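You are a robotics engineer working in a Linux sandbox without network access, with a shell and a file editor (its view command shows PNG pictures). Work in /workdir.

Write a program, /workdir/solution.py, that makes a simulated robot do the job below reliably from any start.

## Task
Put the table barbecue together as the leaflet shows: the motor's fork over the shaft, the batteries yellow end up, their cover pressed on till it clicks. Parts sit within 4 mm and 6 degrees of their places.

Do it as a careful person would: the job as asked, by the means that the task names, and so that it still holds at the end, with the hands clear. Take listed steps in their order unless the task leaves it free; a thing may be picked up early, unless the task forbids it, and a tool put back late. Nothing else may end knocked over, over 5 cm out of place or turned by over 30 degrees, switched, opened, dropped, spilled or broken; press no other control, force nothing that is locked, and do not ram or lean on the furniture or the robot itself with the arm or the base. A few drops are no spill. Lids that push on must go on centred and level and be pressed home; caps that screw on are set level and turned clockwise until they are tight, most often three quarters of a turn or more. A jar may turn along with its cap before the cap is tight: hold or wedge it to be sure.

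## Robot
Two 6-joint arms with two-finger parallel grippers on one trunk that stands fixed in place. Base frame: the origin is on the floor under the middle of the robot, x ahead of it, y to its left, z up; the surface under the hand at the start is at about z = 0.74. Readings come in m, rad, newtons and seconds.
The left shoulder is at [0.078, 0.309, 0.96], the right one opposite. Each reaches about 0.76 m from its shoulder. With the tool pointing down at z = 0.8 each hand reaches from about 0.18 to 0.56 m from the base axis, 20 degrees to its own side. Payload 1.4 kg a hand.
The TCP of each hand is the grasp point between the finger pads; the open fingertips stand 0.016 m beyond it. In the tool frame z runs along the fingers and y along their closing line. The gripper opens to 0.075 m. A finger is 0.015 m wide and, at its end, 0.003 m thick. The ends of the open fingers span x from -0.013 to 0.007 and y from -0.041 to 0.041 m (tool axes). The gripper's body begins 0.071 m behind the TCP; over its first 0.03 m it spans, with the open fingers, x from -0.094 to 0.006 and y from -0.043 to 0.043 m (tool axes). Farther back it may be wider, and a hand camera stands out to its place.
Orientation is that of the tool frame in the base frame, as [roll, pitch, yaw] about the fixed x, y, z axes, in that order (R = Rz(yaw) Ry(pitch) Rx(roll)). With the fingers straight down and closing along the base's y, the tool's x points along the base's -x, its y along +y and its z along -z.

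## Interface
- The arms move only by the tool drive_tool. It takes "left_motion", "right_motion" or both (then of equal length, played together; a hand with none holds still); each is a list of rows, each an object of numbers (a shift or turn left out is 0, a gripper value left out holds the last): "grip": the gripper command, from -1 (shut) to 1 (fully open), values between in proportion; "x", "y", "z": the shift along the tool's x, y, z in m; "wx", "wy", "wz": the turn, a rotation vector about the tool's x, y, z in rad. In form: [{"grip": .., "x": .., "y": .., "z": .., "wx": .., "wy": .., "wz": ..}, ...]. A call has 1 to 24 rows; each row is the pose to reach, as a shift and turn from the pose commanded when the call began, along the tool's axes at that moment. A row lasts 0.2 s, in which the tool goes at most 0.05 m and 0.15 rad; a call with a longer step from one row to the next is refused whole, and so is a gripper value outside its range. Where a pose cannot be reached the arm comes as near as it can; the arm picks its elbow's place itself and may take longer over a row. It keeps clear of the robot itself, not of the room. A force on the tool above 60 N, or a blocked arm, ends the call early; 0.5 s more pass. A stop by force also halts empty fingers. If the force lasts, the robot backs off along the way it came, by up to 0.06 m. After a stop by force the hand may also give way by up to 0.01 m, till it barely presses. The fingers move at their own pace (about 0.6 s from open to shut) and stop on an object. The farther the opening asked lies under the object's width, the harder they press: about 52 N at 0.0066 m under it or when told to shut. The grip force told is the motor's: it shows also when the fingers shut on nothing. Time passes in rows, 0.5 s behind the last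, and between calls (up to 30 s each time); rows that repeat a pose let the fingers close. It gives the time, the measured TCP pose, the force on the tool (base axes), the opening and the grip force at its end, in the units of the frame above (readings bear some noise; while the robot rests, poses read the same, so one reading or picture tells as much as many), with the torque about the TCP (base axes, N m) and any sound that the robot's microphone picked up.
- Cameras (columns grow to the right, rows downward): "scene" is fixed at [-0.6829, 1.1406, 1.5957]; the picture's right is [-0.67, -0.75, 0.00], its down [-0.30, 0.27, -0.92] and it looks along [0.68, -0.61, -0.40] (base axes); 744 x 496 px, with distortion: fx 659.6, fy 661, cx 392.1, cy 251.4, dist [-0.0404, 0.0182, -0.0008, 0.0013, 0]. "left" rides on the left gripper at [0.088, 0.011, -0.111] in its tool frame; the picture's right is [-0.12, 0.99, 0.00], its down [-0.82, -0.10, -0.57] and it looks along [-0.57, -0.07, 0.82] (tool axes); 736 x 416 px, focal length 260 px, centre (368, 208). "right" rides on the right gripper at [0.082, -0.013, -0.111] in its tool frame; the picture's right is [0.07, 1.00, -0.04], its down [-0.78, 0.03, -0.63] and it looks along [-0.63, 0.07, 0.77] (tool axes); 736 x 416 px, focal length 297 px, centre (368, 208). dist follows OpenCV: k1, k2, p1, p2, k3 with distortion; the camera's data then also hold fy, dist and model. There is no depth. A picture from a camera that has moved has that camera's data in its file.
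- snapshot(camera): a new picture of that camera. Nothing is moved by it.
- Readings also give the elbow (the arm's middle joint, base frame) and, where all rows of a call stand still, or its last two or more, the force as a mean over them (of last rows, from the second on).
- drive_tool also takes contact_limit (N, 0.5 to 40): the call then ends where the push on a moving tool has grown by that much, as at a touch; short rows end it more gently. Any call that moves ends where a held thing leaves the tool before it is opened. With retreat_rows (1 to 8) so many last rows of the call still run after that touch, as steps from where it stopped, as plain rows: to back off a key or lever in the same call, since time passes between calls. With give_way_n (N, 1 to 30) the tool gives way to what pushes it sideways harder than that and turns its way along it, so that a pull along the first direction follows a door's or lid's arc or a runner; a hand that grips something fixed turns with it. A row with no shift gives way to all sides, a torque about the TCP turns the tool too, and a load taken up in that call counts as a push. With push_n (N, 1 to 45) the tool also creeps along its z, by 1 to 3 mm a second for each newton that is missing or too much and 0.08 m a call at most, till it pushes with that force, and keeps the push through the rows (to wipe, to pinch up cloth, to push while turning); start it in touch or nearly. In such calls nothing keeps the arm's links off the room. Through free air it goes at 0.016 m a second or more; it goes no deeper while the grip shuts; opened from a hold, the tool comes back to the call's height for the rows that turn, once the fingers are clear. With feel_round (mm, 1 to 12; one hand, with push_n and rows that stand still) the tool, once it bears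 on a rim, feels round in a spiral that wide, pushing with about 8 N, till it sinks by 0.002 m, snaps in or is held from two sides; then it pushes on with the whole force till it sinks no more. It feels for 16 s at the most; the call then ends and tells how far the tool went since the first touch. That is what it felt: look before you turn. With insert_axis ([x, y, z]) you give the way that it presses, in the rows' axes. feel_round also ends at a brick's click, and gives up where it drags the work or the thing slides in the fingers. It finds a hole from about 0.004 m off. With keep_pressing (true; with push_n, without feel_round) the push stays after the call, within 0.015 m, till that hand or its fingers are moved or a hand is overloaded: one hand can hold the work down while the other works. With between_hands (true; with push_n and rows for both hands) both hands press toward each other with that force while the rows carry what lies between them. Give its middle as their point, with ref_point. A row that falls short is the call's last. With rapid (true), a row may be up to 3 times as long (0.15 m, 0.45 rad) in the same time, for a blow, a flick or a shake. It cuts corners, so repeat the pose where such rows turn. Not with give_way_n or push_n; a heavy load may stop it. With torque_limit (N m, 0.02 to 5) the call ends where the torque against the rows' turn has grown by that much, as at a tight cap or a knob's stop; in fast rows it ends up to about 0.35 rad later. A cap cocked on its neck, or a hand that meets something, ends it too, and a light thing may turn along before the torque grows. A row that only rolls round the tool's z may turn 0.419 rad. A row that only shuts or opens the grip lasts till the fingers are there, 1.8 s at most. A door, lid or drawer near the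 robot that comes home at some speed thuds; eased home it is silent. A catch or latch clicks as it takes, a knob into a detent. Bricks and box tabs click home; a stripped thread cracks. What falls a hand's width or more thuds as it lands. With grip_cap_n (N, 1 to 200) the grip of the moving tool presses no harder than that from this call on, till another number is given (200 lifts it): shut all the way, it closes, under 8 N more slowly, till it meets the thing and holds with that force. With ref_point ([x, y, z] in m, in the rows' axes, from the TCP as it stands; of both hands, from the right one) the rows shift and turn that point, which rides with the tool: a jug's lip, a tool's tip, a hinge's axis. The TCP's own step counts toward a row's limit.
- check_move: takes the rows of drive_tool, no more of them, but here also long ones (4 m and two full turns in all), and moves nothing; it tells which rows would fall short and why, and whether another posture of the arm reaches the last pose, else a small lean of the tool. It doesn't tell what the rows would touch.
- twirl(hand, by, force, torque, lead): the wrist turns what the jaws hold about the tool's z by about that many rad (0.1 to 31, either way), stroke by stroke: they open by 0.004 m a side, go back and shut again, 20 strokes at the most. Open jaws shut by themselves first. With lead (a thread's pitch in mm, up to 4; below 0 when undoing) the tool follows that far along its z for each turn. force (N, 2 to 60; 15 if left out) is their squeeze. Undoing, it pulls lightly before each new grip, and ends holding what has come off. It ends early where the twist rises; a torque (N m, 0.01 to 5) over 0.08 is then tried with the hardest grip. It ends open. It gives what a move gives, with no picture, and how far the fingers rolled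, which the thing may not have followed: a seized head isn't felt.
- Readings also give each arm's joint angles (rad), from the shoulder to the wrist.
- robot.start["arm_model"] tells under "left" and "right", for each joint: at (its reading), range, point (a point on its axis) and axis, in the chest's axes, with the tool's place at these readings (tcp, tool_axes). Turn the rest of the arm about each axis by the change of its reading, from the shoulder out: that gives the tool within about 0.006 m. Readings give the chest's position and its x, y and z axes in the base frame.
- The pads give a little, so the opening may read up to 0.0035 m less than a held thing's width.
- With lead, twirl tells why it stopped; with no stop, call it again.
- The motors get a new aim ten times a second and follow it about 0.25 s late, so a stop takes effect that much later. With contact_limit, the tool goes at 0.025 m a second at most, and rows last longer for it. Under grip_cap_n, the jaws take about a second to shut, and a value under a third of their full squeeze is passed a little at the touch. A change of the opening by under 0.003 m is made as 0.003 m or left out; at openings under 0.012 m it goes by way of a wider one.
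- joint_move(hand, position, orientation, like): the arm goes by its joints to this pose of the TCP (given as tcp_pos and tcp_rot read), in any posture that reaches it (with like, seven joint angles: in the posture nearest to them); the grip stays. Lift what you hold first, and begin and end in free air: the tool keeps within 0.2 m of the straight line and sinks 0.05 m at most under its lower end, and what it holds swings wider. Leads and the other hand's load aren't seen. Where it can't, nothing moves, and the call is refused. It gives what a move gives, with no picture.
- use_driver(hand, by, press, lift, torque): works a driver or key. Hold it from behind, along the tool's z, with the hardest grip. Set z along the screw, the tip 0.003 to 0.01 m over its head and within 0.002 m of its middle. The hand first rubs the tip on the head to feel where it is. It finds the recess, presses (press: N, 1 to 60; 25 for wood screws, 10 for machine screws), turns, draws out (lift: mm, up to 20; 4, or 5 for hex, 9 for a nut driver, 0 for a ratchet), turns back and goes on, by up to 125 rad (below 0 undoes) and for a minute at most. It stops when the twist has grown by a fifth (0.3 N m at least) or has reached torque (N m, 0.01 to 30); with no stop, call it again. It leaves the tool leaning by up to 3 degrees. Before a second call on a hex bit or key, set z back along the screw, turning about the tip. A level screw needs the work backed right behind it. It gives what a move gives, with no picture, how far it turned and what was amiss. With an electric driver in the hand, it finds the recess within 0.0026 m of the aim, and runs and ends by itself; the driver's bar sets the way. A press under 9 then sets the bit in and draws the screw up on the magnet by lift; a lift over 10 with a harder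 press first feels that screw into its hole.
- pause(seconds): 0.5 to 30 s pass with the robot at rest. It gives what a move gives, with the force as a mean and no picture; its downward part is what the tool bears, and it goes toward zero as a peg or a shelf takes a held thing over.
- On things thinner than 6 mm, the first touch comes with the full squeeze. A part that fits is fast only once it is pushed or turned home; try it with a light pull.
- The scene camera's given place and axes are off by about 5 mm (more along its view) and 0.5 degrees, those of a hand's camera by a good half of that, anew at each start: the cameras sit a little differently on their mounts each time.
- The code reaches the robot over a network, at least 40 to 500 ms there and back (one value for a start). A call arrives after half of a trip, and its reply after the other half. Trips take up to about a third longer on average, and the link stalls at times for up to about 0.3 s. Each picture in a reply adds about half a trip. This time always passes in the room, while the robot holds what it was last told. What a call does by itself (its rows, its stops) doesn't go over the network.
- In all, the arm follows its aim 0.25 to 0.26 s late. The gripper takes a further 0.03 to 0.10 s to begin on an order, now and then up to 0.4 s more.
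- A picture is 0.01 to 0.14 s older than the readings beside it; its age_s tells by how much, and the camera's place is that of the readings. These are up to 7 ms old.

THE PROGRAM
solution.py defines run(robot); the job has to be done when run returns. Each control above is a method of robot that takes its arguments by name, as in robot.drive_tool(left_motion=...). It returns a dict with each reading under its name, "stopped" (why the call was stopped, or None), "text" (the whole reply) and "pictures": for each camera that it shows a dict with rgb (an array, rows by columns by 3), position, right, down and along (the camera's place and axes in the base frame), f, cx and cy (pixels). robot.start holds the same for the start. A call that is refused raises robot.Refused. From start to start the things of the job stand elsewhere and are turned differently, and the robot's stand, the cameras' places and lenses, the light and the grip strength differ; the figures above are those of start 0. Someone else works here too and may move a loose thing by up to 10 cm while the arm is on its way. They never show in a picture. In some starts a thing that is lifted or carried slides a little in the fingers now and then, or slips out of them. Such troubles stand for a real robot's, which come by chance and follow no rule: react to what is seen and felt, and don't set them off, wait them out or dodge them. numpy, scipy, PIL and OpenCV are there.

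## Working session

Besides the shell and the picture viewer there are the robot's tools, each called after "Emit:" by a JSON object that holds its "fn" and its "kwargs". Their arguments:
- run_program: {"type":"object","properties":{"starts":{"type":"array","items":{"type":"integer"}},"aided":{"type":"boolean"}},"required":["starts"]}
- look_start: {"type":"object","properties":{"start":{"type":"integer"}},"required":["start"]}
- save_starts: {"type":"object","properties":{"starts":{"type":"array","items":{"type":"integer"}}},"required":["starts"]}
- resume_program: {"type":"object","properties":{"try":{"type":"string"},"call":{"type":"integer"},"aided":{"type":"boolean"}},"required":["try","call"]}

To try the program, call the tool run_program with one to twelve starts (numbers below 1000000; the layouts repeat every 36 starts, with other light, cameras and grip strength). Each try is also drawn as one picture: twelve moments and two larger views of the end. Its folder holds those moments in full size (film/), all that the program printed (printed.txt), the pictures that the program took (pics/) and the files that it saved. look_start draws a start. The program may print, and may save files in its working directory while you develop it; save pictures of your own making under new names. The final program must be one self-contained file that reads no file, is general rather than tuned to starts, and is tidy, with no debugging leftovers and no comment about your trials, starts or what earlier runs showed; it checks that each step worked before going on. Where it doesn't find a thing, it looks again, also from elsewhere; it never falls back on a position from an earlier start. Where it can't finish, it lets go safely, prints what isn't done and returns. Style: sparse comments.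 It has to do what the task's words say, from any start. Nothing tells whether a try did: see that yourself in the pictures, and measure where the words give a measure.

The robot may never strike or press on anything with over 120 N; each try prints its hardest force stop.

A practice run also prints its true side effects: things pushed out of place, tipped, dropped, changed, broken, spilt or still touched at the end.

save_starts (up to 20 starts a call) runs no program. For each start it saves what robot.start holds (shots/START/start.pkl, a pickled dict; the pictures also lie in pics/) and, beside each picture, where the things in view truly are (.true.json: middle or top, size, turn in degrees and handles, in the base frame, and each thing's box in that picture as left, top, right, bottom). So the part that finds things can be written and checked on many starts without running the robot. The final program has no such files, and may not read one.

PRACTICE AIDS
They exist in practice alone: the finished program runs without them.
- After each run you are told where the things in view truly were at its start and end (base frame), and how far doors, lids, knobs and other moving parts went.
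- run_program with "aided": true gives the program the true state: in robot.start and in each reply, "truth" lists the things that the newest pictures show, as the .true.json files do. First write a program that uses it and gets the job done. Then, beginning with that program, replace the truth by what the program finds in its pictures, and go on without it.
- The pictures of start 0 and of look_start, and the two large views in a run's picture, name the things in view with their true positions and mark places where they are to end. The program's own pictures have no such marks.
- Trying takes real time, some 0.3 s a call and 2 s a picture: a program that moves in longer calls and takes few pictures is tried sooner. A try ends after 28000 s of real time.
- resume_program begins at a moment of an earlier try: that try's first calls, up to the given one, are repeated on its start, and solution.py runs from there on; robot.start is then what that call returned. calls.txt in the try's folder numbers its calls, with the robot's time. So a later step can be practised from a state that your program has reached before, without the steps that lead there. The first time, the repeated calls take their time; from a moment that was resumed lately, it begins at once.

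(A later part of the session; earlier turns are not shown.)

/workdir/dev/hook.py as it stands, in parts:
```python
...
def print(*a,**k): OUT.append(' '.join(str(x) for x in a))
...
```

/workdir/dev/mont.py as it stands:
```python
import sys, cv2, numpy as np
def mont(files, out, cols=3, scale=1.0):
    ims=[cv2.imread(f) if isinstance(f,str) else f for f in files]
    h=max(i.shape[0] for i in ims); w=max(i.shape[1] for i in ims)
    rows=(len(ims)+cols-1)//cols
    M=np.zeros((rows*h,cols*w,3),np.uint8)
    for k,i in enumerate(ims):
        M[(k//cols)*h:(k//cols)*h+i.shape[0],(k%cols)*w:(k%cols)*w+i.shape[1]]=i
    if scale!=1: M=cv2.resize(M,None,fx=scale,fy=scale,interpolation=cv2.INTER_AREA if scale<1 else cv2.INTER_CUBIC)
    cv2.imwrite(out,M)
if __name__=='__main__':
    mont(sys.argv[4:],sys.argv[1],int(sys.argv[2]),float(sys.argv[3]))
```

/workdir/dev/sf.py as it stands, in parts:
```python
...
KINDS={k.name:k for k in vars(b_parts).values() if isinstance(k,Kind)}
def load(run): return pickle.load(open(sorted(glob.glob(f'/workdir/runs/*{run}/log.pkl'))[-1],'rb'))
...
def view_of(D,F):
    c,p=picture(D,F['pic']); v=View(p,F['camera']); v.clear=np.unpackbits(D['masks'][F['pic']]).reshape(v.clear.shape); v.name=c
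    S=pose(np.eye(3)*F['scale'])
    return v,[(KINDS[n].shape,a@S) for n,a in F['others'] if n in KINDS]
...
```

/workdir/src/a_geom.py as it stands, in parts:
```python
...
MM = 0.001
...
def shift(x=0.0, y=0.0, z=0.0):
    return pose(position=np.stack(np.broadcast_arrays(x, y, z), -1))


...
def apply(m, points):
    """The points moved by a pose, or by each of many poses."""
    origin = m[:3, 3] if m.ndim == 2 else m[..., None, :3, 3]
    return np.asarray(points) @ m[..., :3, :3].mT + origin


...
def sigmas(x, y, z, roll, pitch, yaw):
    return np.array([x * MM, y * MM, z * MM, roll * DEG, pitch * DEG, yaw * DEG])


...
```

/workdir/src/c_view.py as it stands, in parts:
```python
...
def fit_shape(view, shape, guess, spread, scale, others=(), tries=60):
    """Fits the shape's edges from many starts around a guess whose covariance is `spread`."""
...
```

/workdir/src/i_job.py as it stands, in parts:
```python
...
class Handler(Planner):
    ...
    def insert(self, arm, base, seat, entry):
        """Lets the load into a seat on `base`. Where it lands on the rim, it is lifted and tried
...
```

Emit:
{"fn": "run_program", "kwargs": {"starts": [1,9], "aided": true}}

```text
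start 1: the program ran to its end; ended at 789 s after 435 calls; force stops 0; side effects: none; picture: runs/019_start1/film.png
truly, at the start (base frame, m): barbecue trough middle [0.52, -0.13, 0.828], turned -92.0 degrees; charcoal grate middle [0.335, -0.045, 0.776], turned -91.0 degrees; notched spit rest middle [0.4, -0.375, 0.785], turned 3.0 degrees; notched spit rest middle [0.398, -0.335, 0.785], turned 3.0 degrees; brass worm shaft middle [0.424, -0.458, 0.77], turned 177.0 degrees; red spit motor middle [0.338, -0.251, 0.781], turned -10.0 degrees; blue battery middle [0.49, -0.602, 0.773], turned 59.0 degrees; blue battery middle [0.73, -0.351, 0.773], turned -60.0 degrees; cogged spit middle [0.445, 0.409, 0.772], turned -81.0 degrees; cogged spit middle [0.452, 0.366, 0.772], turned -81.0 degrees; cogged spit middle [0.459, 0.322, 0.772], turned -81.0 degrees; cogged spit middle [0.466, 0.278, 0.772], turned -81.0 degrees; cogged spit middle [0.473, 0.234, 0.772], turned -81.0 degrees; cogged spit middle [0.479, 0.19, 0.772], turned -81.0 degrees; red cog guard middle [0.48, -0.533, 0.761], turned 0.0 degrees; battery cover middle [0.631, -0.396, 0.763], turned -53.0 degrees
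truly, at the end (base frame, m): barbecue trough middle [0.409, -0.039, 0.828], turned -128.0 degrees; charcoal grate middle [0.406, -0.001, 0.822], turned -128.0 degrees; notched spit rest middle [0.35, 0.038, 0.86], turned 52.0 degrees; notched spit rest middle [0.464, -0.05, 0.86], turned 52.0 degrees; brass worm shaft middle [0.48, -0.061, 0.856], turned -128.0 degrees; red spit motor middle [0.389, -0.181, 0.85], turned -128.0 degrees; blue battery middle [0.49, -0.602, 0.773], turned 59.0 degrees; blue battery middle [0.398, -0.194, 0.875], turned -99.0 degrees; cogged spit middle [0.445, 0.409, 0.772], turned -81.0 degrees; cogged spit middle [0.452, 0.366, 0.772], turned -81.0 degrees; cogged spit middle [0.459, 0.322, 0.772], turned -81.0 degrees; cogged spit middle [0.466, 0.278, 0.772], turned -81.0 degrees; cogged spit middle [0.473, 0.234, 0.772], turned -81.0 degrees; cogged spit middle [0.479, 0.19, 0.772], turned -81.0 degrees; red cog guard middle [0.48, -0.533, 0.761], turned 0.0 degrees; battery cover middle [0.631, -0.396, 0.763], turned -53.0 degrees
grate:r15@20 drag:r7/7>-129 rest:r37@20 x x x x x x x x x x x x x x x x [the spit rest does not go into its seat #273] back rest:r58@10 rest:r36@10 [the spit rest has moved #320] rest:r36@10 shaft:r81@20 motor:r24@0 battery:r63@52 battery:r57@0 [the battery has moved #435] [no hand can bring the battery to its seat #435] [no hand can bring the battery to its seat #435] [no hand can bring the battery to its seat #435] [no hand can bring the battery to its seat #435] [no hand can bring the battery to its seat #435] [no hand can bring the battery to its seat #435] [no hand can bring the battery to its seat #435] [no hand can bring the battery to its seat #435] [no hand can bring the battery to its seat #435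] [no hand can bring the battery to its seat #435] [no hand can bring the battery to its seat #435] [no hand can bring the battery to its seat #435] [no hand can bring the battery to its seat #435] [no hand can bring the battery to its seat #435] Not done: battery, battery cover, spit, spit, spit, spit, spit, spit, cog guard, the cover's click. 1248s

start 9: the program ran to its end; ended at 378 s after 207 calls; force stops 0; side effects: none; picture: runs/019_start9/film.png
truly, at the start (base frame, m): barbecue trough middle [0.51, -0.062, 0.828], turned -77.0 degrees; charcoal grate middle [0.303, -0.062, 0.776], turned -81.0 degrees; notched spit rest middle [0.361, -0.337, 0.785], turned 5.0 degrees; notched spit rest middle [0.357, -0.293, 0.785], turned 5.0 degrees; brass worm shaft middle [0.4, -0.411, 0.771], turned 7.0 degrees; red spit motor middle [0.268, -0.217, 0.781], turned -77.0 degrees; blue battery middle [0.372, -0.568, 0.773], turned 54.0 degrees; blue battery middle [0.439, -0.533, 0.773], turned -61.0 degrees; cogged spit middle [0.329, 0.354, 0.772], turned -59.0 degrees; cogged spit middle [0.352, 0.316, 0.772], turned -59.0 degrees; cogged spit middle [0.376, 0.277, 0.772], turned -58.0 degrees; cogged spit middle [0.398, 0.239, 0.772], turned -59.0 degrees; cogged spit middle [0.421, 0.2, 0.772], turned -60.0 degrees; cogged spit middle [0.444, 0.162, 0.772], turned -59.0 degrees; red cog guard middle [0.406, -0.477, 0.761], turned -1.0 degrees; battery cover middle [0.629, -0.378, 0.763], turned -100.0 degrees
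truly, at the end (base frame, m): barbecue trough middle [0.401, -0.07, 0.828], turned -128.0 degrees; charcoal grate middle [0.4, -0.038, 0.823], turned 52.0 degrees; notched spit rest middle [0.342, 0.006, 0.861], turned 52.0 degrees; notched spit rest middle [0.456, -0.082, 0.861], turned 52.0 degrees; brass worm shaft middle [0.473, -0.094, 0.857], turned 52.0 degrees; red spit motor middle [0.38, -0.213, 0.851], turned -129.0 degrees; blue battery middle [0.372, -0.568, 0.773], turned 54.0 degrees; blue battery middle [0.439, -0.533, 0.773], turned -61.0 degrees; cogged spit middle [0.329, 0.354, 0.772], turned -59.0 degrees; cogged spit middle [0.352, 0.316, 0.772], turned -59.0 degrees; cogged spit middle [0.376, 0.277, 0.772], turned -58.0 degrees; cogged spit middle [0.398, 0.239, 0.772], turned -59.0 degrees; cogged spit middle [0.421, 0.2, 0.772], turned -60.0 degrees; red cog guard middle [0.406, -0.477, 0.761], turned -1.0 degrees; battery cover middle [0.629, -0.378, 0.763], turned -100.0 degrees; shaft block middle [0.4, -0.411, 0.76], turned -83.0 degrees
grate:r1@-15 drag:r7/7>-131 rest:r36@10 rest:r36@10 shaft:r81@20 motor:r13@0 battery:r35@0 [the battery has moved #207] [no hand can bring the battery to its seat #207] [no hand can bring the battery to its seat #207] [no hand can bring the battery to its seat #207] [no hand can bring the battery to its seat #207] [no hand can bring the battery to its seat #207] [no hand can bring the battery to its seat #207] [no hand can bring the battery to its seat #207] [no hand can bring the battery to its seat #207] [no hand can bring the battery to its seat #207] [no hand can bring the battery to its seat #207] [no hand can bring the battery to its seat #207] [no hand can bring the battery to its seat #207] [no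 hand can bring the battery to its seat #207] [no hand can bring the battery to its seat #207] Not done: battery, battery, battery cover, spit, spit, spit, spit, spit, spit, cog guard, the cover's click. 560s
```

```bash
cd /workdir && grep -n "find\|twins\|NOTE" runs/019_start1/out.txt | cut -c1-170 | head -50; tail -60 runs/019_start9/out.txt | head -30 | cut -c1-170
```

```text
8:  find rack of the spits [495.59 301.39 744.88] [0.81 0.6  0.72 0.61 0.6  0.46 0.59 0.44]
15:  find grate [326.89 -46.8  745.46] [0.7  0.5  0.47 0.36 0.43 0.32 0.38 0.27]
22:  find rack of the rests [ 390.77 -356.18  747.03] [0.48 0.38 0.48 0.38 0.37 0.29 0.34 0.25]
26:  find leaflet [707.11 271.87 747.01] [0.73 0.58 0.69 0.57 0.63 0.49 0.62 0.49]
33:  find motor [ 336.68 -254.07  747.16] [0.88 0.65 0.84 0.62 0.73 0.56 0.52 0.37]
52:  twins motor [617.57 661.82]
53:  find cog guard [ 474.64 -537.43  747.54] [1.06 0.76 1.05 0.76 0.78 0.59 0.73 0.53]
58:  find cradle of the shaft [ 417.34 -460.76  747.77] [0.49 0.38 0.49 0.37 0.41 0.32 0.32 0.23]
63:  find battery cover [ 624.08 -400.29  747.79] [1.02 0.66 0.69 0.54 0.59 0.43 0.59 0.44]
71:  find battery [ 725.85 -354.44  747.96] [1.07 0.65 0.93 0.61 0.31 0.21 0.29 0.19]
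79:  twins battery [ 346.4  -301.46]
80:  find battery [ 482.48 -606.11  747.97] [0.94 0.61 0.73 0.57 0.31 0.2  0.29 0.18]
85:  twins battery [ 144.76 -133.58]
90:NOTE grate:r15@20 36
138:NOTE drag:r7/7>-129 73
161:NOTE rest:r37@20 93
193:NOTE x 116
203:NOTE x 126
217:NOTE x 137
226:NOTE x 146
240:NOTE x 157
250:NOTE x 167
264:NOTE x 178
274:NOTE x 188
288:NOTE x 199
298:NOTE x 209
312:NOTE x 220
322:NOTE x 230
336:NOTE x 241
346:NOTE x 251
360:NOTE x 262
370:NOTE x 272
371:NOTE [the spit rest does not go into its seat #273] 273
373:NOTE back 273
398:NOTE rest:r58@10 290
442:NOTE rest:r36@10 318
447:NOTE [the spit rest has moved #320] 320
450:NOTE rest:r36@10 320
494:NOTE shaft:r81@20 349
535:NOTE motor:r24@0 375
540:  twins motor [420.38 374.19]
545:  twins motor [459.38 404.39]
578:NOTE battery:r63@52 401
581:  twins battery [ 67.18 -68.32]
584:  twins battery [ 57.29 -56.78]
629:NOTE battery:r57@0 432
632:  twins battery [-47.1  49.2]
633:NOTE [the battery has moved #435] 435
636:NOTE [no hand can bring the battery to its seat #435] 435
639:NOTE [no hand can bring the battery to its seat #435] 435
     fit 222 pic 200 motor 0.84/543 d [ 0.   0.   0.1  0.1 -0.1  0. ] scale 0.9645
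     fit 223 pic 200 motor 0.84/542 d [ 0.2  0.2 -0.   0.2 -0.2 -0. ] scale 0.9645
  lowered [-0.1 -0.5  0.5  0.   0.1 -0.4]
     fit 224 pic 204 trough 0.59/3165 d [-0.3  0.7  0.8  0.1 -0.1  0.2] scale 0.9645
     fit 225 pic 204 trough 0.59/3147 d [-0.4  0.7  0.7  0.1 -0.1  0.2] scale 0.9645
     fit 226 pic 204 motor 0.86/589 d [-0.1 -0.2  0.8  0.4 -0.1 -0.3] scale 0.9646
     fit 227 pic 204 motor 0.87/594 d [ 0.  -0.1  1.3  0.7 -0.4 -0.5] scale 0.9646
  end motor [True] [ 0.1 -0.4  0.4 -0.1  0.2 -0.2]
STATE 204
 cost 0.0 0.0
NOTE battery:r35@0 205
     fit 228 pic 206 battery 0.77/246 d [ 0.5  0.5 -0.1 -0.1  0.1  0.1] scale 0.9640
     fit 229 pic 206 battery 0.77/246 d [ 0.5  0.6 -0.2 -0.   0.   0.2] scale 0.9640
  twins battery [-39.56  39.75]
NOTE [the battery has moved #207] 207
STATE 206
 cost inf 0.0
NOTE [no hand can bring the battery to its seat #207] 207
STATE 206
 cost inf 0.0
NOTE [no hand can bring the battery to its seat #207] 207
STATE 206
 cost inf 0.0
NOTE [no hand can bring the battery to its seat #207] 207
STATE 206
 cost inf 0.0
NOTE [no hand can bring the battery to its seat #207] 207
STATE 206
 cost inf 0.0
NOTE [no hand can bring the battery to its seat #207] 207
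```

```bash
cd /workdir && sed -n 161,230p runs/019_start1/out.txt | cut -c1-170; sed -n 398,441p runs/019_start1/out.txt | cut -c1-170; sed -n 629,633p runs/019_start1/out.txt
```

```text
NOTE rest:r37@20 93
     fit 113 pic 95 rack of the rests 0.63/708 d [-0.7 -0.1  0.   0.   0.1 -0.1] scale 0.9601
     fit 114 pic 95 rack of the rests 0.63/713 d [-1.1 -0.1  0.1  0.  -0.  -0.1] scale 0.9601
     fit 115 pic 95 spit rest 0.68/876 d [-1.3 -3.1 -0.2 -0.1  0.  -0.1] scale 0.9601
     fit 116 pic 95 spit rest 0.68/862 d [-2.  -3.1  0.1 -0.1  0.6 -0.1] scale 0.9601
     fit 117 pic 98 rack of the rests 0.75/640 d [-0.2  0.   0.5 -0.1 -0.   0. ] scale 0.9603
     fit 118 pic 98 rack of the rests 0.75/652 d [ 4.   0.3  0.5 -0.1 -0.1  0. ] scale 0.9603
     fit 119 pic 98 spit rest 0.70/967 d [-0.3  0.1 -0.1  1.   0.1  0.1] scale 0.9602
     fit 120 pic 98 spit rest 0.73/967 d [-0.6  0.4 -0.   1.5  0.3  0.1] scale 0.9602
  width 0.0032 miss [-0.27 -0.25 -0.2  -0.05 -0.15  0.24]
  offset [-0.32 -1.03 -0.39  0.32  0.12  0.24]
     fit 121 pic 101 spit rest 0.76/538 d [ 0.6  0.  -0.3 -0.2  0.6 -0.6] scale 0.9602
     fit 122 pic 101 spit rest 0.75/538 d [ 0.5  0.  -0.5 -0.2  0.8 -0.6] scale 0.9602
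STATE 102
     fit 123 pic 104 trough 0.72/1113 d [-0.8 -0.9  0.4  0.   0.   0. ] scale 0.9601
     fit 124 pic 104 trough 0.72/1141 d [-0.9 -1.1  0.5  0.1 -0.  -0. ] scale 0.9601
     fit 125 pic 104 spit rest 0.56/539 d [ 0.5  0.2 -0.4  0.7 -0.5  0. ] scale 0.9601
     fit 126 pic 104 spit rest 0.57/541 d [ 1.3  1.3 -1.8  0.8 -0.7  0. ] scale 0.9601
  over [-0. -0.] [-0.59 -0.32 40.5   0.08  0.46  0.18] miss [-0.02  0.51  2.68  0.31 -0.35  0.18] [-2.8 -1.2 -1.6]
     fit 127 pic 106 trough 0.76/1097 d [-0.7  0.  -0.1 -0.   0.   0.1] scale 0.9600
     fit 128 pic 106 trough 0.75/1107 d [-0.9 -0.3  0.  -0.   0.   0.2] scale 0.9600
     fit 129 pic 106 spit rest 0.56/535 d [ 0.3  0.3 -0.2  0.2 -0.1  0. ] scale 0.9600
     fit 130 pic 106 spit rest 0.57/525 d [ 1.1  1.4 -1.4  0.4 -0.2 -0. ] scale 0.9600
  over [-0. -0.] [-0.36  0.54 32.59 -0.03  0.29  0.  ] miss [ 0.62 -0.16 -0.3   0.24 -0.16  0.01] [ 0.4  0.8 -1. ]
  over [-0. -0.] [-0.9   0.11 28.75 -0.17  0.05  0.07] miss [ 0.7   0.57 -0.18  0.13  0.1   0.08] [-3.1 -1.2 -2. ]
  down 24 [ 0.32  0.22  0.13 -0.01  0.19 -0.04] [ 0.2 -0.2  0.2]
  down 20 [ 0.39  0.95 -0.35  0.04  0.16  0.08] [-0.9  0.3 -0.5]
  down 16 [ 0.96  0.58  1.07  0.04  0.16 -0.04] [ 0.  -0.9 -0.5]
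  down 12 [ 0.23 -0.08 -1.02  0.    0.31  0.01] [ 1.9  1.2 -0.7]
  down 8 [0.3  0.55 0.6  0.04 0.16 0.08] [-0.1  1.  -0.7]
  down 4 [0.88 0.59 2.72 0.14 0.09 0.02] [ 0.9 -0.1  4.3]
  down -1 [ 0.65  0.41  6.36  0.25 -0.16  0.01] [ 2.6  1.6 10.7]
NOTE x 116
  over [ 0.4 -0. ] [ 0.45  0.04 31.31 -0.26 -0.25  0.  ] miss [ 0.16 -0.04 -1.71 -0.05  0.36  0.02] [ 2.9  2.  -0.7]
  over [ 0.4 -0. ] [-0.32 -0.   28.81 -0.08  0.16  0.04] miss [ 0.44  0.49 -0.09  0.18 -0.04  0.04] [ 6.2  3.3 -0.9]
  down 24 [-0.14  0.64 -1.08  0.08  0.02  0.04] [ 3.3  1.9 -1.5]
  down 20 [-0.47  0.57  0.14  0.08  0.02  0.04] [ 2.   1.4 -0.2]
  down 16 [-0.4   0.31  0.65  0.08  0.02  0.04] [ 2.8  1.1 -1. ]
  down 12 [ 0.28  0.84  1.47  0.25 -0.15  0.02] [ 0.1 -0.9  0.1]
  down 8 [ 0.45  0.78  2.49  0.25 -0.15  0.08] [-0.6  0.  -0.7]
  down 4 [ 0.73  0.92  2.9   0.3  -0.18  0.08] [-0.6 -0.8  1.6]
  down -1 [ 0.7   0.85  6.35  0.34 -0.33  0.09] [ 1.4  1.  10.1]
NOTE x 126
     fit 131 pic 127 trough 0.76/1073 d [-0.3 -0.1  0.4 -0.  -0.   0.1] scale 0.9600
     fit 132 pic 127 trough 0.76/1075 d [-0.2  0.1  0.4  0.  -0.   0. ] scale 0.9600
     fit 133 pic 127 spit rest 0.58/534 d [ 0.2  0.2 -0.1  0.1 -0.   0. ] scale 0.9600
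     fit 134 pic 127 spit rest 0.57/525 d [ 0.8  1.  -1.2  0.2 -0.1 -0. ] scale 0.9600
  over [ 0.8 -0. ] [ 0.69 -0.9  32.12 -0.11  0.03 -0.02] miss [-0.62  0.63 -0.82  0.09  0.07 -0.01] [ 2.8  1.5 -1.4]
  over [ 0.8 -0. ] [ 0.53  0.18 29.53 -0.18  0.14 -0.  ] miss [ 0.35 -0.03  0.6   0.22  0.06  0.01] [ 2.7  2.2 -0.4]
  down 24 [ 0.17  0.42  1.12  0.32 -0.01  0.01] [ 1.3  0.7 -0.5]
  down 20 [ 0.44 -0.25  1.64  0.29 -0.05 -0.12] [ 1.2  0.8 -1.4]
  down 16 [ 0.01  0.49  2.66  0.36 -0.16 -0.03] [0.4 0.3 0. ]
  down 12 [ 0.08  0.53  2.68  0.36 -0.16  0.08] [ 0.3 -0.5 -0.8]
  down 8 [ 0.76  0.06  2.1   0.36 -0.16 -0.03] [0.  0.2 0.1]
  down 4 [ 1.33  1.2   2.92  0.49 -0.49 -0.01] [4.7 3.4 1.4]
  down -1 [ 1.4   0.73  6.58  0.49 -0.5  -0.01] [0.8 0.7 7.5]
NOTE x 137
  over [-0.  -1.2] [-1.22 -0.97 34.78 -0.08  0.25  0.02] miss [ 0.89  0.68  1.9   0.25 -0.09  0.03] [ 0.  -0.3 -0.5]
  over [-0.  -1.2] [ 0.16 -1.17 28.14  0.27 -0.12  0.15] miss [-0.13  0.01 -0.78 -0.26 -0.15  0.13] [ 2.8  1.6 -1.6]
  down 24 [ 0.39 -0.04  0.04 -0.19 -0.26  0.11] [ 1.3  0.5 -0.5]
  down 20 [ 0.06 -0.   -0.14 -0.14 -0.29  0.11] [-6.5 -3.7 -2.7]
  down 16 [ 0.43 -0.36  0.38 -0.26 -0.15  0.02] [ 1.7  0.5 -0.8]
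  down 12 [ 0.31 -0.03  0.29 -0.27  0.04  0.08] [-4.4 -2.9 -1.6]
  down 8 [ 0.58 -0.39  1.21 -0.27  0.04  0.08] [-0.9  0.1  0. ]
  down 4 [ 1.16  0.85  3.33 -0.04 -0.35  0.11] [0.4 0.4 4. ]
NOTE x 146
     fit 135 pic 147 trough 0.76/1070 d [-0.6 -0.2  0.1 -0.   0.   0. ] scale 0.9600
     fit 136 pic 147 trough 0.76/1071 d [-0.7 -0.3  0.1 -0.  -0.   0.1] scale 0.9600
     fit 137 pic 147 spit rest 0.57/532 d [ 0.2  0.2 -0.1  0.1 -0.1 -0. ] scale 0.9600
     fit 138 pic 147 spit rest 0.57/525 d [ 0.7  0.8 -0.9  0.2 -0.1 -0.1] scale 0.9600
NOTE rest:r58@10 290
     fit 171 pic 291 rack of the rests 0.84/833 d [ 0.5  0.7  0.3  0.  -0.1  0. ] scale 0.9601
     fit 172 pic 291 rack of the rests 0.84/837 d [ 1.1  0.7  0.2 -0.  -0.   0. ] scale 0.9601
     fit 173 pic 291 spit rest 0.49/948 d [-0.2 -2.1  1.8 -0.7  0.8  0.2] scale 0.9601
     fit 174 pic 291 spit rest 0.57/979 d [ 1.2 -5.3  2.   0.1 -0.8  0.4] scale 0.9601
     fit 175 pic 294 rack of the rests 0.83/826 d [-0.  -0.8  0.3 -0.  -0.  -0.1] scale 0.9601
     fit 176 pic 294 rack of the rests 0.83/827 d [-0.1 -0.8  0.3 -0.  -0.  -0.1] scale 0.9601
     fit 177 pic 294 spit rest 0.56/990 d [ 1.8 -0.4 -1.4  0.4  0.3 -0.3] scale 0.9601
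     fit 178 pic 294 spit rest 0.58/1000 d [ 1.3 -0.2 -2.2  0.8  1.1 -0.3] scale 0.9601
  width 0.0032 miss [-0.28 -0.43 -0.45 -0.38 -0.01  0.27]
  offset [-0.45 -1.38 -0.04  0.66  0.22 -0.32]
     fit 179 pic 297 spit rest 0.56/500 d [ 1.1 -0.8 -0.4 -1.2  0.4 -0.4] scale 0.9601
     fit 180 pic 297 spit rest 0.59/493 d [ 3.7 -0.1 -2.5 -0.1 -0.7 -0.6] scale 0.9601
STATE 298
     fit 181 pic 300 trough 0.82/1092 d [ 1.1  1.  -0.2  0.1  0.1 -0.2] scale 0.9599
     fit 182 pic 300 trough 0.82/1092 d [ 1.2  1.1 -0.2  0.1  0.1 -0.2] scale 0.9599
     fit 183 pic 300 spit rest 0.61/580 d [ 0.1  0.3 -0.1  0.5  0.3 -0.3] scale 0.9599
     fit 184 pic 300 spit rest 0.61/575 d [ 0.5  0.8  0.2  1.   0.  -0.3] scale 0.9599
  over [-0. -0.] [ 0.44  0.03 38.62 -0.15 -0.06 -0.1 ] miss [-0.26 -0.39  0.71  0.05  0.16 -0.09] [ 2.4  0.8 -0.7]
     fit 185 pic 302 trough 0.84/1124 d [-0.2  0.9 -0.1  0.1  0.1 -0. ] scale 0.9599
     fit 186 pic 302 trough 0.85/1116 d [-0.2  1.  -0.2  0.1  0.1  0. ] scale 0.9599
     fit 187 pic 302 spit rest 0.60/575 d [ 0.   0.1  0.2  0.2  0.1 -0.1] scale 0.9599
     fit 188 pic 302 spit rest 0.61/574 d [ 0.2  0.3  0.6  0.5  0.  -0.1] scale 0.9599
  over [-0. -0.] [ 0.48 -0.54 34.03 -0.26  0.01 -0.06] miss [-0.68 -0.14  1.08  0.17  0.2  -0.04] [-1.7 -0.6 -1.5]
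  over [-0. -0.] [ 1.31 -0.29 29.09 -0.26 -0.1  -0.12] miss [-0.99 -0.89  0.18  0.08  0.27 -0.1 ] [ 2.5  0.9 -1. ]
  down 24 [ 0.35 -0.12  1.18 -0.04 -0.12  0.03] [ 1.3  0.6 -0.3]
  down 20 [-0.37 -0.47  0.38 -0.13 -0.06  0.03] [1.2 0.5 0.8]
  down 16 [-0.18 -0.72  0.78 -0.03 -0.13  0.02] [ 2.4  1.2 -1. ]
  down 12 [ 0.2  -0.57  0.88  0.07 -0.19  0.14] [-2.9 -2.2 -1.8]
  down 8 [ 0.28 -0.32  1.79 -0.04 -0.05  0.03] [-0.8 -0.2  0.5]
  down 4 [ 0.66 -0.28  1.29  0.06 -0.11  0.03] [-0.9  0.  -0.2]
  down -1 [ 0.54  0.66  1.62  0.16 -0.38  0.11] [4.  2.1 0.9]
     fit 189 pic 312 trough 0.83/1330 d [-0.5  0.6  0.1  0.  -0.1  0. ] scale 0.9599
     fit 190 pic 312 trough 0.83/1330 d [-0.5  0.7  0.1  0.  -0.1  0. ] scale 0.9599
     fit 191 pic 312 spit rest 0.56/479 d [ 0.1  0.   0.   0.1 -0.  -0.1] scale 0.9598
     fit 192 pic 312 spit rest 0.59/463 d [ 1.   1.2 -2.1  0.3 -0.2 -0.1] scale 0.9598
  lowered [-0.5  0.8  0.2  0.1  0.2  0. ]
     fit 193 pic 317 trough 0.68/2767 d [ 0.8 -0.5 -0.4  0.2  0.2 -0.1] scale 0.9598
     fit 194 pic 317 trough 0.69/2758 d [ 0.8 -0.7 -0.3  0.1  0.2 -0.1] scale 0.9598
     fit 195 pic 317 spit rest 0.69/917 d [ 0.2 -0.4 -0.2  0.5  0.6 -0.1] scale 0.9598
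     fit 196 pic 317 spit rest 0.70/923 d [ 0.1 -0.3 -0.3  0.8  0.9 -0.1] scale 0.9598
  end spit rest [True] [-0.4  0.8 -0.1 -0.6  0.  -0. ]
STATE 317
 cost 0.1 0.0
NOTE battery:r57@0 432
     fit 309 pic 434 battery 0.15/252 d [ 2.6 -2.2 -0.4  0.3  0.3 -0.3] scale 0.9604
     fit 310 pic 434 battery 0.79/253 d [ 7.9  2.   0.1 -0.3 -0.   0.1] scale 0.9604
  twins battery [-47.1  49.2]
NOTE [the battery has moved #435] 435
```

```bash
cd /workdir && python dev/sf.py 019_start9 2 0 f228 p206
```

```text
(no output)
```

View /workdir/view/a.png

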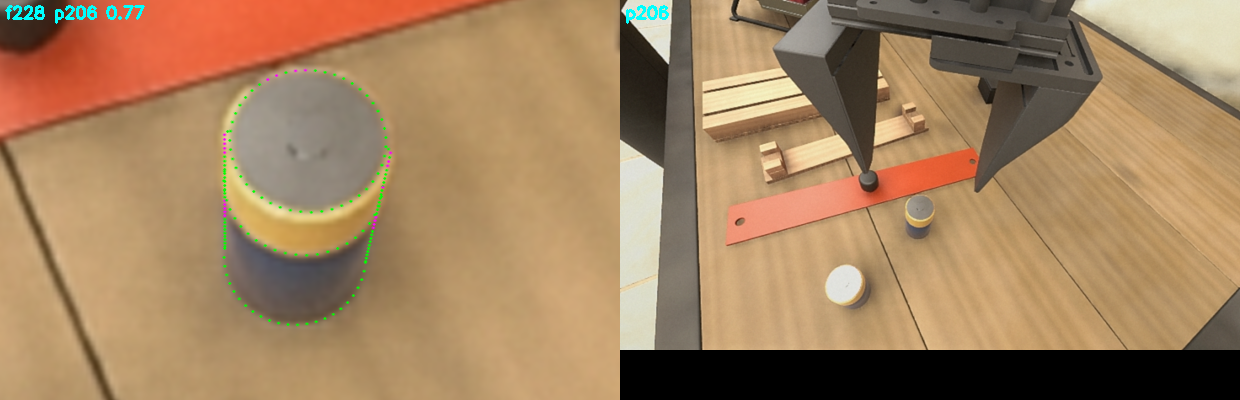

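```bash
cd /workdir && cat dev/tr.py dev/rel.py; python dev/tr.py 019_start1 rest,trough 93 130 | cut -c1-250
```

```text
# tr.py RUN names from to: truth entries in the log
import sys; sys.path.insert(0,'/workdir/dev')
import pickle,glob
D=pickle.load(open(sorted(glob.glob(f'/workdir/runs/*{sys.argv[1]}/log.pkl'))[-1],'rb')); a,b=int(sys.argv[3]),int(sys.argv[4])
for i,(n,k,r) in list(enumerate(D['log']))[a:b]:
    t=r.get('truth') or []
    if isinstance(t,dict): t=t['things']
    o=[f"{x['name'].split()[-1]} {x['centre']} {x['yaw']} t{x.get('tilt')} {x['foot_top_z']} "+str({k:v for k,v in x.items() if k not in('name','centre','yaw','tilt','size','foot_top_z')} or '') for x in t if x['name'].split()[-1] in sys.argv[2].split(',')]
    if o and o!=globals().get('last'): print(i,' | '.join(x for x in o if x not in globals().get('last',[]))); last=o
# rel.py RUN name [a b]: truth of a part in the trough's axes over time (aided runs)
import sys,pickle,glob; sys.path.insert(0,'/workdir/src')
from b_parts import *
np.set_printoptions(precision=1,suppress=True,linewidth=200)
D=pickle.load(open(sorted(glob.glob(f'/workdir/runs/*{sys.argv[1]}/log.pkl'))[-1],'rb')); last=None
a,b=map(int,sys.argv[3:5]) if len(sys.argv)>3 else (0,10**6)
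for i,(_,_,r) in list(enumerate(D['log']))[a:b]:
    N={}
    for x in r.get('truth') or []: N.setdefault(x['name'].split()[-1],[]).append(x)
    if 'trough' not in N: continue
    t=N['trough'][0]; s=t['size'][0]/.312
    M=pose(rz(t['yaw']*DEG),(*t['centre'][:2],t['foot_top_z'][0]+.002))@shift(-.025*s,-.0225*s)
    o=' '.join(f"{apply(inv(M),x['centre'])/s/MM} {wrap(x['yaw']-t['yaw'],180):.0f} t{x['tilt']}" for x in N.get(sys.argv[2],[]) if norm(apply(inv(M),x['centre'])[:2])<.2)
    if o and o!=last: print(i,o); last=o
93 trough [0.409, -0.039, 0.828] -128.0 t0 [0.747, 0.908]  | rest [0.4, -0.375, 0.785] 3.0 t3 [0.754, 0.815]  | rest [0.398, -0.335, 0.785] 3.0 t3 [0.754, 0.815] 
100 rest [0.4, -0.377, 0.785] 3.0 t3 [0.754, 0.815]  | rest [0.398, -0.335, 0.785] 3.0 t1 [0.754, 0.815] 
102 rest [0.396, -0.335, 0.812] 3.0 t1 [0.781, 0.844] 
103 rest [0.462, -0.051, 0.896] 52.0 t0 [0.865, 0.927] 
105 rest [0.465, -0.05, 0.894] 52.0 t0 [0.863, 0.925] 
107 rest [0.464, -0.05, 0.886] 52.0 t0 [0.856, 0.917] 
108 rest [0.464, -0.05, 0.883] 52.0 t0 [0.851, 0.914] 
109 rest [0.464, -0.05, 0.878] 52.0 t0 [0.846, 0.909] 
110 rest [0.464, -0.05, 0.874] 52.0 t0 [0.842, 0.905] 
111 rest [0.464, -0.05, 0.871] 52.0 t0 [0.839, 0.902] 
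112 rest [0.464, -0.05, 0.864] 52.0 t1 [0.833, 0.896] 
113 rest [0.464, -0.05, 0.862] 52.0 t0 [0.831, 0.894] 
114 rest [0.465, -0.05, 0.86] 52.0 t0 [0.83, 0.891] 
116 rest [0.465, -0.05, 0.891] 52.0 t1 [0.859, 0.922] 
117 rest [0.463, -0.051, 0.885] 52.0 t1 [0.853, 0.917] 
118 rest [0.464, -0.05, 0.881] 52.0 t0 [0.85, 0.913] 
119 rest [0.463, -0.051, 0.876] 52.0 t0 [0.844, 0.907] 
120 rest [0.463, -0.051, 0.873] 52.0 t0 [0.842, 0.905] 
121 rest [0.463, -0.051, 0.87] 52.0 t0 [0.838, 0.901] 
122 rest [0.464, -0.05, 0.867] 52.0 t0 [0.836, 0.898] 
123 rest [0.464, -0.05, 0.864] 52.0 t0 [0.833, 0.895] 
124 rest [0.465, -0.05, 0.861] 52.0 t0 [0.83, 0.891] 
125 rest [0.465, -0.05, 0.86] 52.0 t0 [0.83, 0.891] 
126 rest [0.464, -0.05, 0.889] 52.0 t1 [0.858, 0.921] 
127 rest [0.464, -0.05, 0.891] 52.0 t0 [0.86, 0.922] 
128 rest [0.462, -0.051, 0.886] 52.0 t1 [0.854, 0.918] 
129 rest [0.463, -0.05, 0.883] 52.0 t1 [0.851, 0.915] 
```

```bash
cd /workdir && python dev/sf.py 019_start1 2 0 f119 f121 f125 f127
```

```text
(no output)
```

View /workdir/view/a.png

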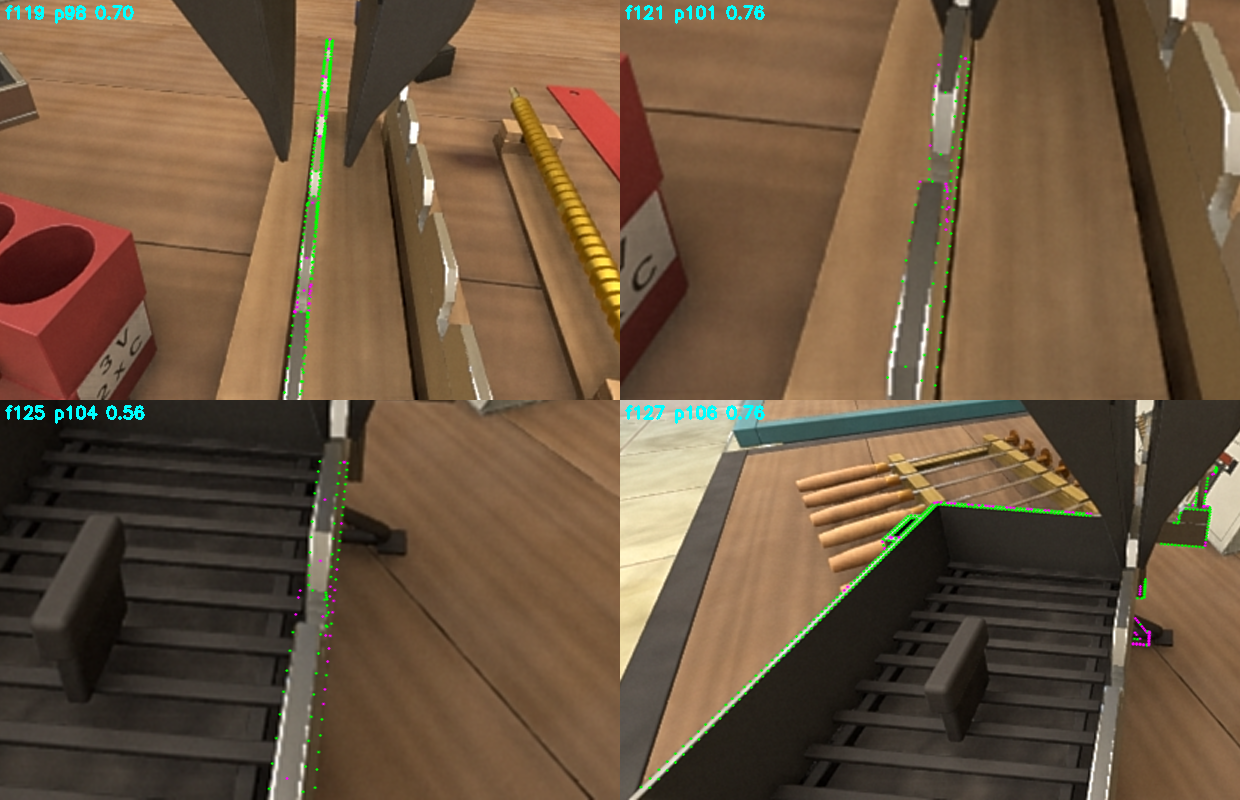

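```bash
cd /workdir && cat > dev/bt.py <<'E'
# bt.py RUN a b: belief (guess before the fit) minus truth, per fit, base frame mm
import sys,pickle,glob; sys.path.insert(0,'/workdir/src'); sys.path.insert(0,'/workdir/dev')
from sf import *
np.set_printoptions(precision=1,suppress=True,linewidth=200)
D=load(sys.argv[1]); a,b=int(sys.argv[2]),int(sys.argv[3]); last=None
print('true scale',[x['size'][0]/.312 for _,_,r in D['log'] for x in r.get('truth') or [] if 'trough' in x['name']][:1])
for k,F in list(enumerate(D['fits']))[a:b]:
    T=[x for x in D['log'][F['pic']][2].get('truth') or [] if x['name'].split()[-1]==F['kind'].split()[-1] and 'of the' not in F['kind']]
    if not T or last==(F['pic'],F['kind']): continue
    last=(F['pic'],F['kind']); m=KINDS[F['kind']].shape.middle*F['scale']
    if F['kind']=='trough': m=np.array([.025,.0225,.0825])*F['scale']
    g,f=apply(F['guess'],m),apply(F['at'],m); t=min((np.array(x['centre']) for x in T),key=lambda c:norm(c-g))
    print(k,F['pic'],F['kind'][-7:],f"{F['score']:.2f}",(g-t)/MM,(f-t)/MM,f"{F['scale']:.4f}")
E
python dev/bt.py 019_start1 0 131; head -8 runs/019_start1/out.txt
```

```text
true scale [0.9615384615384615]
0 31 trough 0.44 [-1.4  8.4 -9.4] [  9.8 -25.  -32.9] 0.9897
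1 10 trough 0.53 [ 3.6 -4.3 -9.8] [ 2.5 -1.3 -2.4] 0.9671
2 22 trough 0.61 [ 5.3 -5.1 -7.4] [ 4.   8.5 -6.6] 0.9677
3 24 trough 0.69 [ 1.4 -6.1 -7.7] [ 1.7 -5.5 -7.2] 0.9714
4 20 trough 0.63 [ 1.5 -5.5 -7.5] [ 2.7  1.4 -8. ] 0.9708
5 12 trough 0.46 [-3.4 -1.2 -3.7] [-7.7 -3.2 -6.5] 0.9631
6 8 trough 0.58 [-3.1 -2.  -3.7] [-6.4 -5.4 -2.7] 0.9631
13 12 grate 0.49 [-8.1 -1.8 -4.3] [-6.6 -1.7 -3.6] 0.9641
14 26 grate 0.56 [-6.9 -1.7 -4.1] [-8.5 -2.  -2.3] 0.9640
15 20 grate 0.56 [-7.6 -1.9 -3.5] [-6.7 -0.4 -2.7] 0.9639
16 6 grate 0.39 [-7.6 -1.5 -3. ] [-6.9 -1.3 -2. ] 0.9637
17 31 grate 0.23 [-7.4 -1.5 -2.8] [-8.6 -1.9 -0.2] 0.9638
18 22 grate 0.57 [-7.4 -1.5 -2.8] [-8.2 -1.2 -2.6] 0.9638
28 6 motor 0.61 [ 3.7 -4.  -2.2] [ 4.1 -6.1 -2.5] 0.9635
29 31 motor 0.51 [ 4.  -5.8 -2.2] [ 3.7 -6.1 -1.9] 0.9633
30 26 motor 0.78 [ 3.9 -6.  -2.2] [ 3.5 -4.5 -2. ] 0.9633
31 20 motor 0.78 [ 3.7 -5.  -2.2] [ 3.8 -3.9 -2.2] 0.9633
32 30 motor 0.52 [ 3.6 -4.7 -2.1] [ 6.4 -5.4 -1.7] 0.9634
33 22 motor 0.71 [ 3.9 -4.7 -1.9] [ 3.5 -4.6 -1.9] 0.9631
34 6 motor 0.60 [ 3.8 -4.7 -1.9] [ 3.8 -4.8 -1.9] 0.9631
35 31 motor 0.51 [ 3.8 -4.7 -1.9] [ 3.7 -4.9 -1.6] 0.9631
36 26 motor 0.79 [ 3.8 -4.7 -1.9] [ 3.4 -4.5 -1.9] 0.9631
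37 20 motor 0.78 [ 3.8 -4.7 -1.9] [ 3.9 -3.9 -1.8] 0.9631
38 30 motor 0.55 [ 3.8 -4.7 -1.9] [ 5.  -5.  -1.8] 0.9631
39 22 motor 0.71 [ 3.8 -4.7 -1.9] [ 3.6 -4.6 -1.9] 0.9631
40 6 motor 0.56 [-6.2 -2.9 -1.9] [-6.3 -3.  -2. ] 0.9631
41 31 motor 0.50 [-6.2 -2.9 -1.9] [-6.3 -3.1 -1.7] 0.9631
42 26 motor 0.75 [-6.2 -2.9 -1.9] [-6.7 -2.7 -1.9] 0.9631
43 20 motor 0.80 [-6.2 -2.9 -1.9] [-6.1 -2.1 -1.7] 0.9631
44 30 motor 0.60 [-6.2 -2.9 -1.9] [-5.3 -3.1 -1.8] 0.9631
45 22 motor 0.66 [-6.2 -2.9 -1.9] [-6.5 -2.8 -1.9] 0.9631
46 31 g guard 0.73 [-5.4 -4.4 -1.6] [-7.4 -2.6 -1.5] 0.9631
47 30 g guard 0.88 [-6.9 -2.9 -1.8] [-5.1 -4.8 -0.8] 0.9634
48 26 g guard 0.79 [-6.3 -4.1 -1.5] [-7.6 -4.4 -2. ] 0.9632
49 28 g guard 0.83 [-6.7 -4.1 -1.4] [-7.5 -3.7 -1.7] 0.9630
54 10 y cover 0.66 [-6.9 -4.3 -1.3] [-7.  -0.9 -1.8] 0.9627
55 20 y cover 0.72 [-7.  -1.5 -1.4] [-5.6 -3.8 -2. ] 0.9629
56 28 y cover 0.70 [-5.9 -3.4 -1.3] [-7.  -4.  -1.9] 0.9626
57 24 y cover 0.73 [-6.5 -3.6 -1.3] [-6.8 -4.3 -1.3] 0.9626
58 31 y cover 0.63 [-6.5 -3.8 -1.3] [-6.1 -3.4 -1.6] 0.9624
59 30 y cover 0.67 [-6.4 -3.6 -1.3] [-5.7 -4.3 -0.8] 0.9623
60 12 y cover 0.00 [-6.2 -3.7 -1.2] [-6.2 -3.7 -1.2] 0.9623
61 12 battery 0.65 [-4.1 -3.4 -2.6] [-6.9 -3.9 -3.1] 0.9623
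62 10 battery 0.58 [-6.2 -3.8 -2.7] [-5.6 -4.  -2.8] 0.9624
63 20 battery 0.72 [-5.8 -4.1 -2.6] [-5.  -3.  -2.3] 0.9623
64 24 battery 0.71 [-5.5 -3.6 -2.6] [-5.5 -4.3 -2.6] 0.9623
65 28 battery 0.74 [-5.4 -4.  -2.6] [-5.7 -3.3 -2.5] 0.9622
66 31 battery 0.52 [-5.6 -3.6 -2.6] [-5.6 -4.  -2.3] 0.9622
67 22 battery 0.70 [-5.6 -3.8 -2.6] [-6.2 -4.8 -2.6] 0.9622
68 31 battery 0.50 [-7.5 -4.1 -2.6] [-7.3 -5.2 -2.5] 0.9621
69 30 battery 0.76 [-7.3 -5.1 -2.5] [-5.5 -3.7 -1.8] 0.9620
70 28 battery 0.68 [-6.3 -4.  -2.5] [-7.8 -4.1 -2.7] 0.9620
71 26 battery 0.69 [-7.  -4.  -2.5] [-7.5 -4.4 -2.4] 0.9618
72 35 trough 0.76 [-5.  -2.1 -0.7] [-6.6 -0.4 -0.6] 0.9618
74 37 grate 0.75 [-6.  -1.2 -0.7] [-6.6 -2.3 -0.6] 0.9609
76 40 grate 0.76 [-5.9 -1.4 -0.3] [-6.2 -0.9  0.2] 0.9607
78 43 grate 0.72 [-6.3 -2.  -0.1] [-6.2 -0.7 -0. ] 0.9606
80 46 trough 0.70 [-5.3 -1.7  1.1] [-5.4 -1.4  1.4] 0.9604
82 46 grate 0.58 [-5.3 -1.8 -0.7] [-5.3 -1.7 -0.7] 0.9605
84 48 trough 0.72 [-5.3 -1.7  1.1] [-5.6 -0.8  0.8] 0.9605
86 48 grate 0.53 [-5.4 -1.5 -0.2] [-5.6 -1.7  0.2] 0.9606
88 67 trough 0.78 [-5.4 -1.3  1. ] [-5.4 -2.5  1.2] 0.9606
90 67 grate 0.61 [-5.2 -2.7 -0.4] [-5.1 -2.5 -0.7] 0.9604
92 72 trough 0.77 [-5.4 -1.8  1.2] [-5.4 -2.4  0.8] 0.9604
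94 72 grate 0.63 [-5.2 -2.7 -0. ] [-5.1 -2.4  0.3] 0.9603
96 74 trough 0.73 [-5.4 -2.   1.3] [-6.1 -0.4  1.3] 0.9601
98 77 trough 0.75 [-5.7 -1.4  1.1] [-6.  -0.5  1.2] 0.9602
100 87 trough 0.69 [-7.3 -1.8  1.3] [-5.4 -1.6  1.1] 0.9602
102 90 trough 0.73 [-5.9 -1.6  1.3] [-5.7 -1.5  1.4] 0.9603
104 92 trough 0.71 [-5.7 -1.5  1.4] [-6.5 -0.3  1.2] 0.9600
106 90 trough 0.73 [-5.9 -1.2  1.5] [-5.7 -1.3  1.5] 0.9602
108 90 grate 0.33 [-5.  -6.5  0.2] [-3.7 -7.5  0.1] 0.9601
109 92 trough 0.71 [-5.8 -1.2  1.5] [-6.3 -0.5  1.4] 0.9601
111 92 grate 0.61 [-5.1 -6.4  0.2] [-6.2 -7.6  0.5] 0.9602
115 95 it rest 0.68 [-7.6  0.   0.6] [-8.9 -3.   0.4] 0.9601
119 98 it rest 0.70 [-8.7 -2.8  0.6] [-9.  -2.7  0.5] 0.9602
121 101 it rest 0.76 [-9.6 -1.8  0.5] [-9.  -1.8  0.1] 0.9602
123 104 trough 0.72 [-6.  -1.   1.9] [-6.7 -2.   2.3] 0.9601
125 104 it rest 0.56 [-7.6 -3.7  8.6] [-7.1 -3.6  8.2] 0.9601
127 106 trough 0.76 [-6.2 -1.4  1.9] [-6.8 -1.3  1.8] 0.9600
129 106 it rest 0.56 [-7.5 -2.2  7.6] [-7.1 -1.9  7.4] 0.9600
     fit 0 pic 31 trough 0.44/1487 d [ 12.8 -32.2 -23.5  -0.   -0.1  -3.2] scale 0.9897
     fit 1 pic 10 trough 0.53/3231 d [-0.3  4.2  7.6  0.6 -0.3 -1. ] scale 0.9671
     fit 2 pic 22 trough 0.61/2806 d [-1.6 16.1  1.6  1.8  0.1  0.2] scale 0.9677
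     fit 3 pic 24 trough 0.69/2673 d [ 0.3  0.2  0.3 -0.3 -0.   0. ] scale 0.9714
     fit 4 pic 20 trough 0.63/1835 d [ 0.6  6.9 -0.4 -0.   0.4  0.2] scale 0.9708
     fit 5 pic 12 trough 0.46/1644 d [-5.3 -2.3 -2.7 -0.3  0.8 -0.2] scale 0.9631
     fit 6 pic 8 trough 0.58/1568 d [-4.  -4.2  0.9 -0.6  0.6 -0.1] scale 0.9631
  find rack of the spits [495.59 301.39 744.88] [0.81 0.6  0.72 0.61 0.6  0.46 0.59 0.44]
```

```bash
cd /workdir && cat > /tmp/q.py <<'E'
import sys; sys.path.insert(0,'/workdir/dev')
from sf import *
np.set_printoptions(precision=2,suppress=True,linewidth=200)
D=load('019_start1')
for k in (121,125,129):
    F=D['fits'][k]; v,O=view_of(D,F); sh=KINDS[F['kind']].shape
    print(k)
    for dz in (0,-2,-4,-6,-8):
        row=[]
        for dx in (-4,-2,0,2,4,6):
            f=fit_shape(v,sh,F['guess']@shift(dx*MM,0,dz*MM),np.diag(sigmas(.5,.5,.3,.8,1.5,.5)**2),F['scale'],O,30); row.append(f.score)
        print(dz,np.array(row))
E
python /tmp/q.py; python dev/sf.py 019_start1 2 2.4 p101:250:130:250:286 p104:250:130:250:286
```

```text
121
0 [0.69 0.7  0.75 0.72 0.63 0.64]
-2 [0.69 0.7  0.7  0.59 0.63 0.54]
-4 [0.69 0.64 0.62 0.6  0.59 0.58]
-6 [0.66 0.63 0.63 0.57 0.55 0.52]
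-8 [0.63 0.63 0.61 0.47 0.46 0.56]
125
0 [0.48 0.57 0.55 0.5  0.58 0.54]
-2 [0.59 0.57 0.56 0.58 0.61 0.58]
-4 [0.58 0.58 0.62 0.64 0.62 0.57]
-6 [0.57 0.58 0.63 0.64 0.62 0.56]
-8 [0.58 0.63 0.64 0.64 0.56 0.47]
129
0 [0.49 0.56 0.55 0.51 0.57 0.56]
-2 [0.58 0.58 0.56 0.62 0.59 0.55]
-4 [0.57 0.58 0.6  0.62 0.61 0.53]
-6 [0.57 0.61 0.63 0.62 0.6  0.48]
-8 [0.61 0.64 0.64 0.62 0.49 0.46]
```

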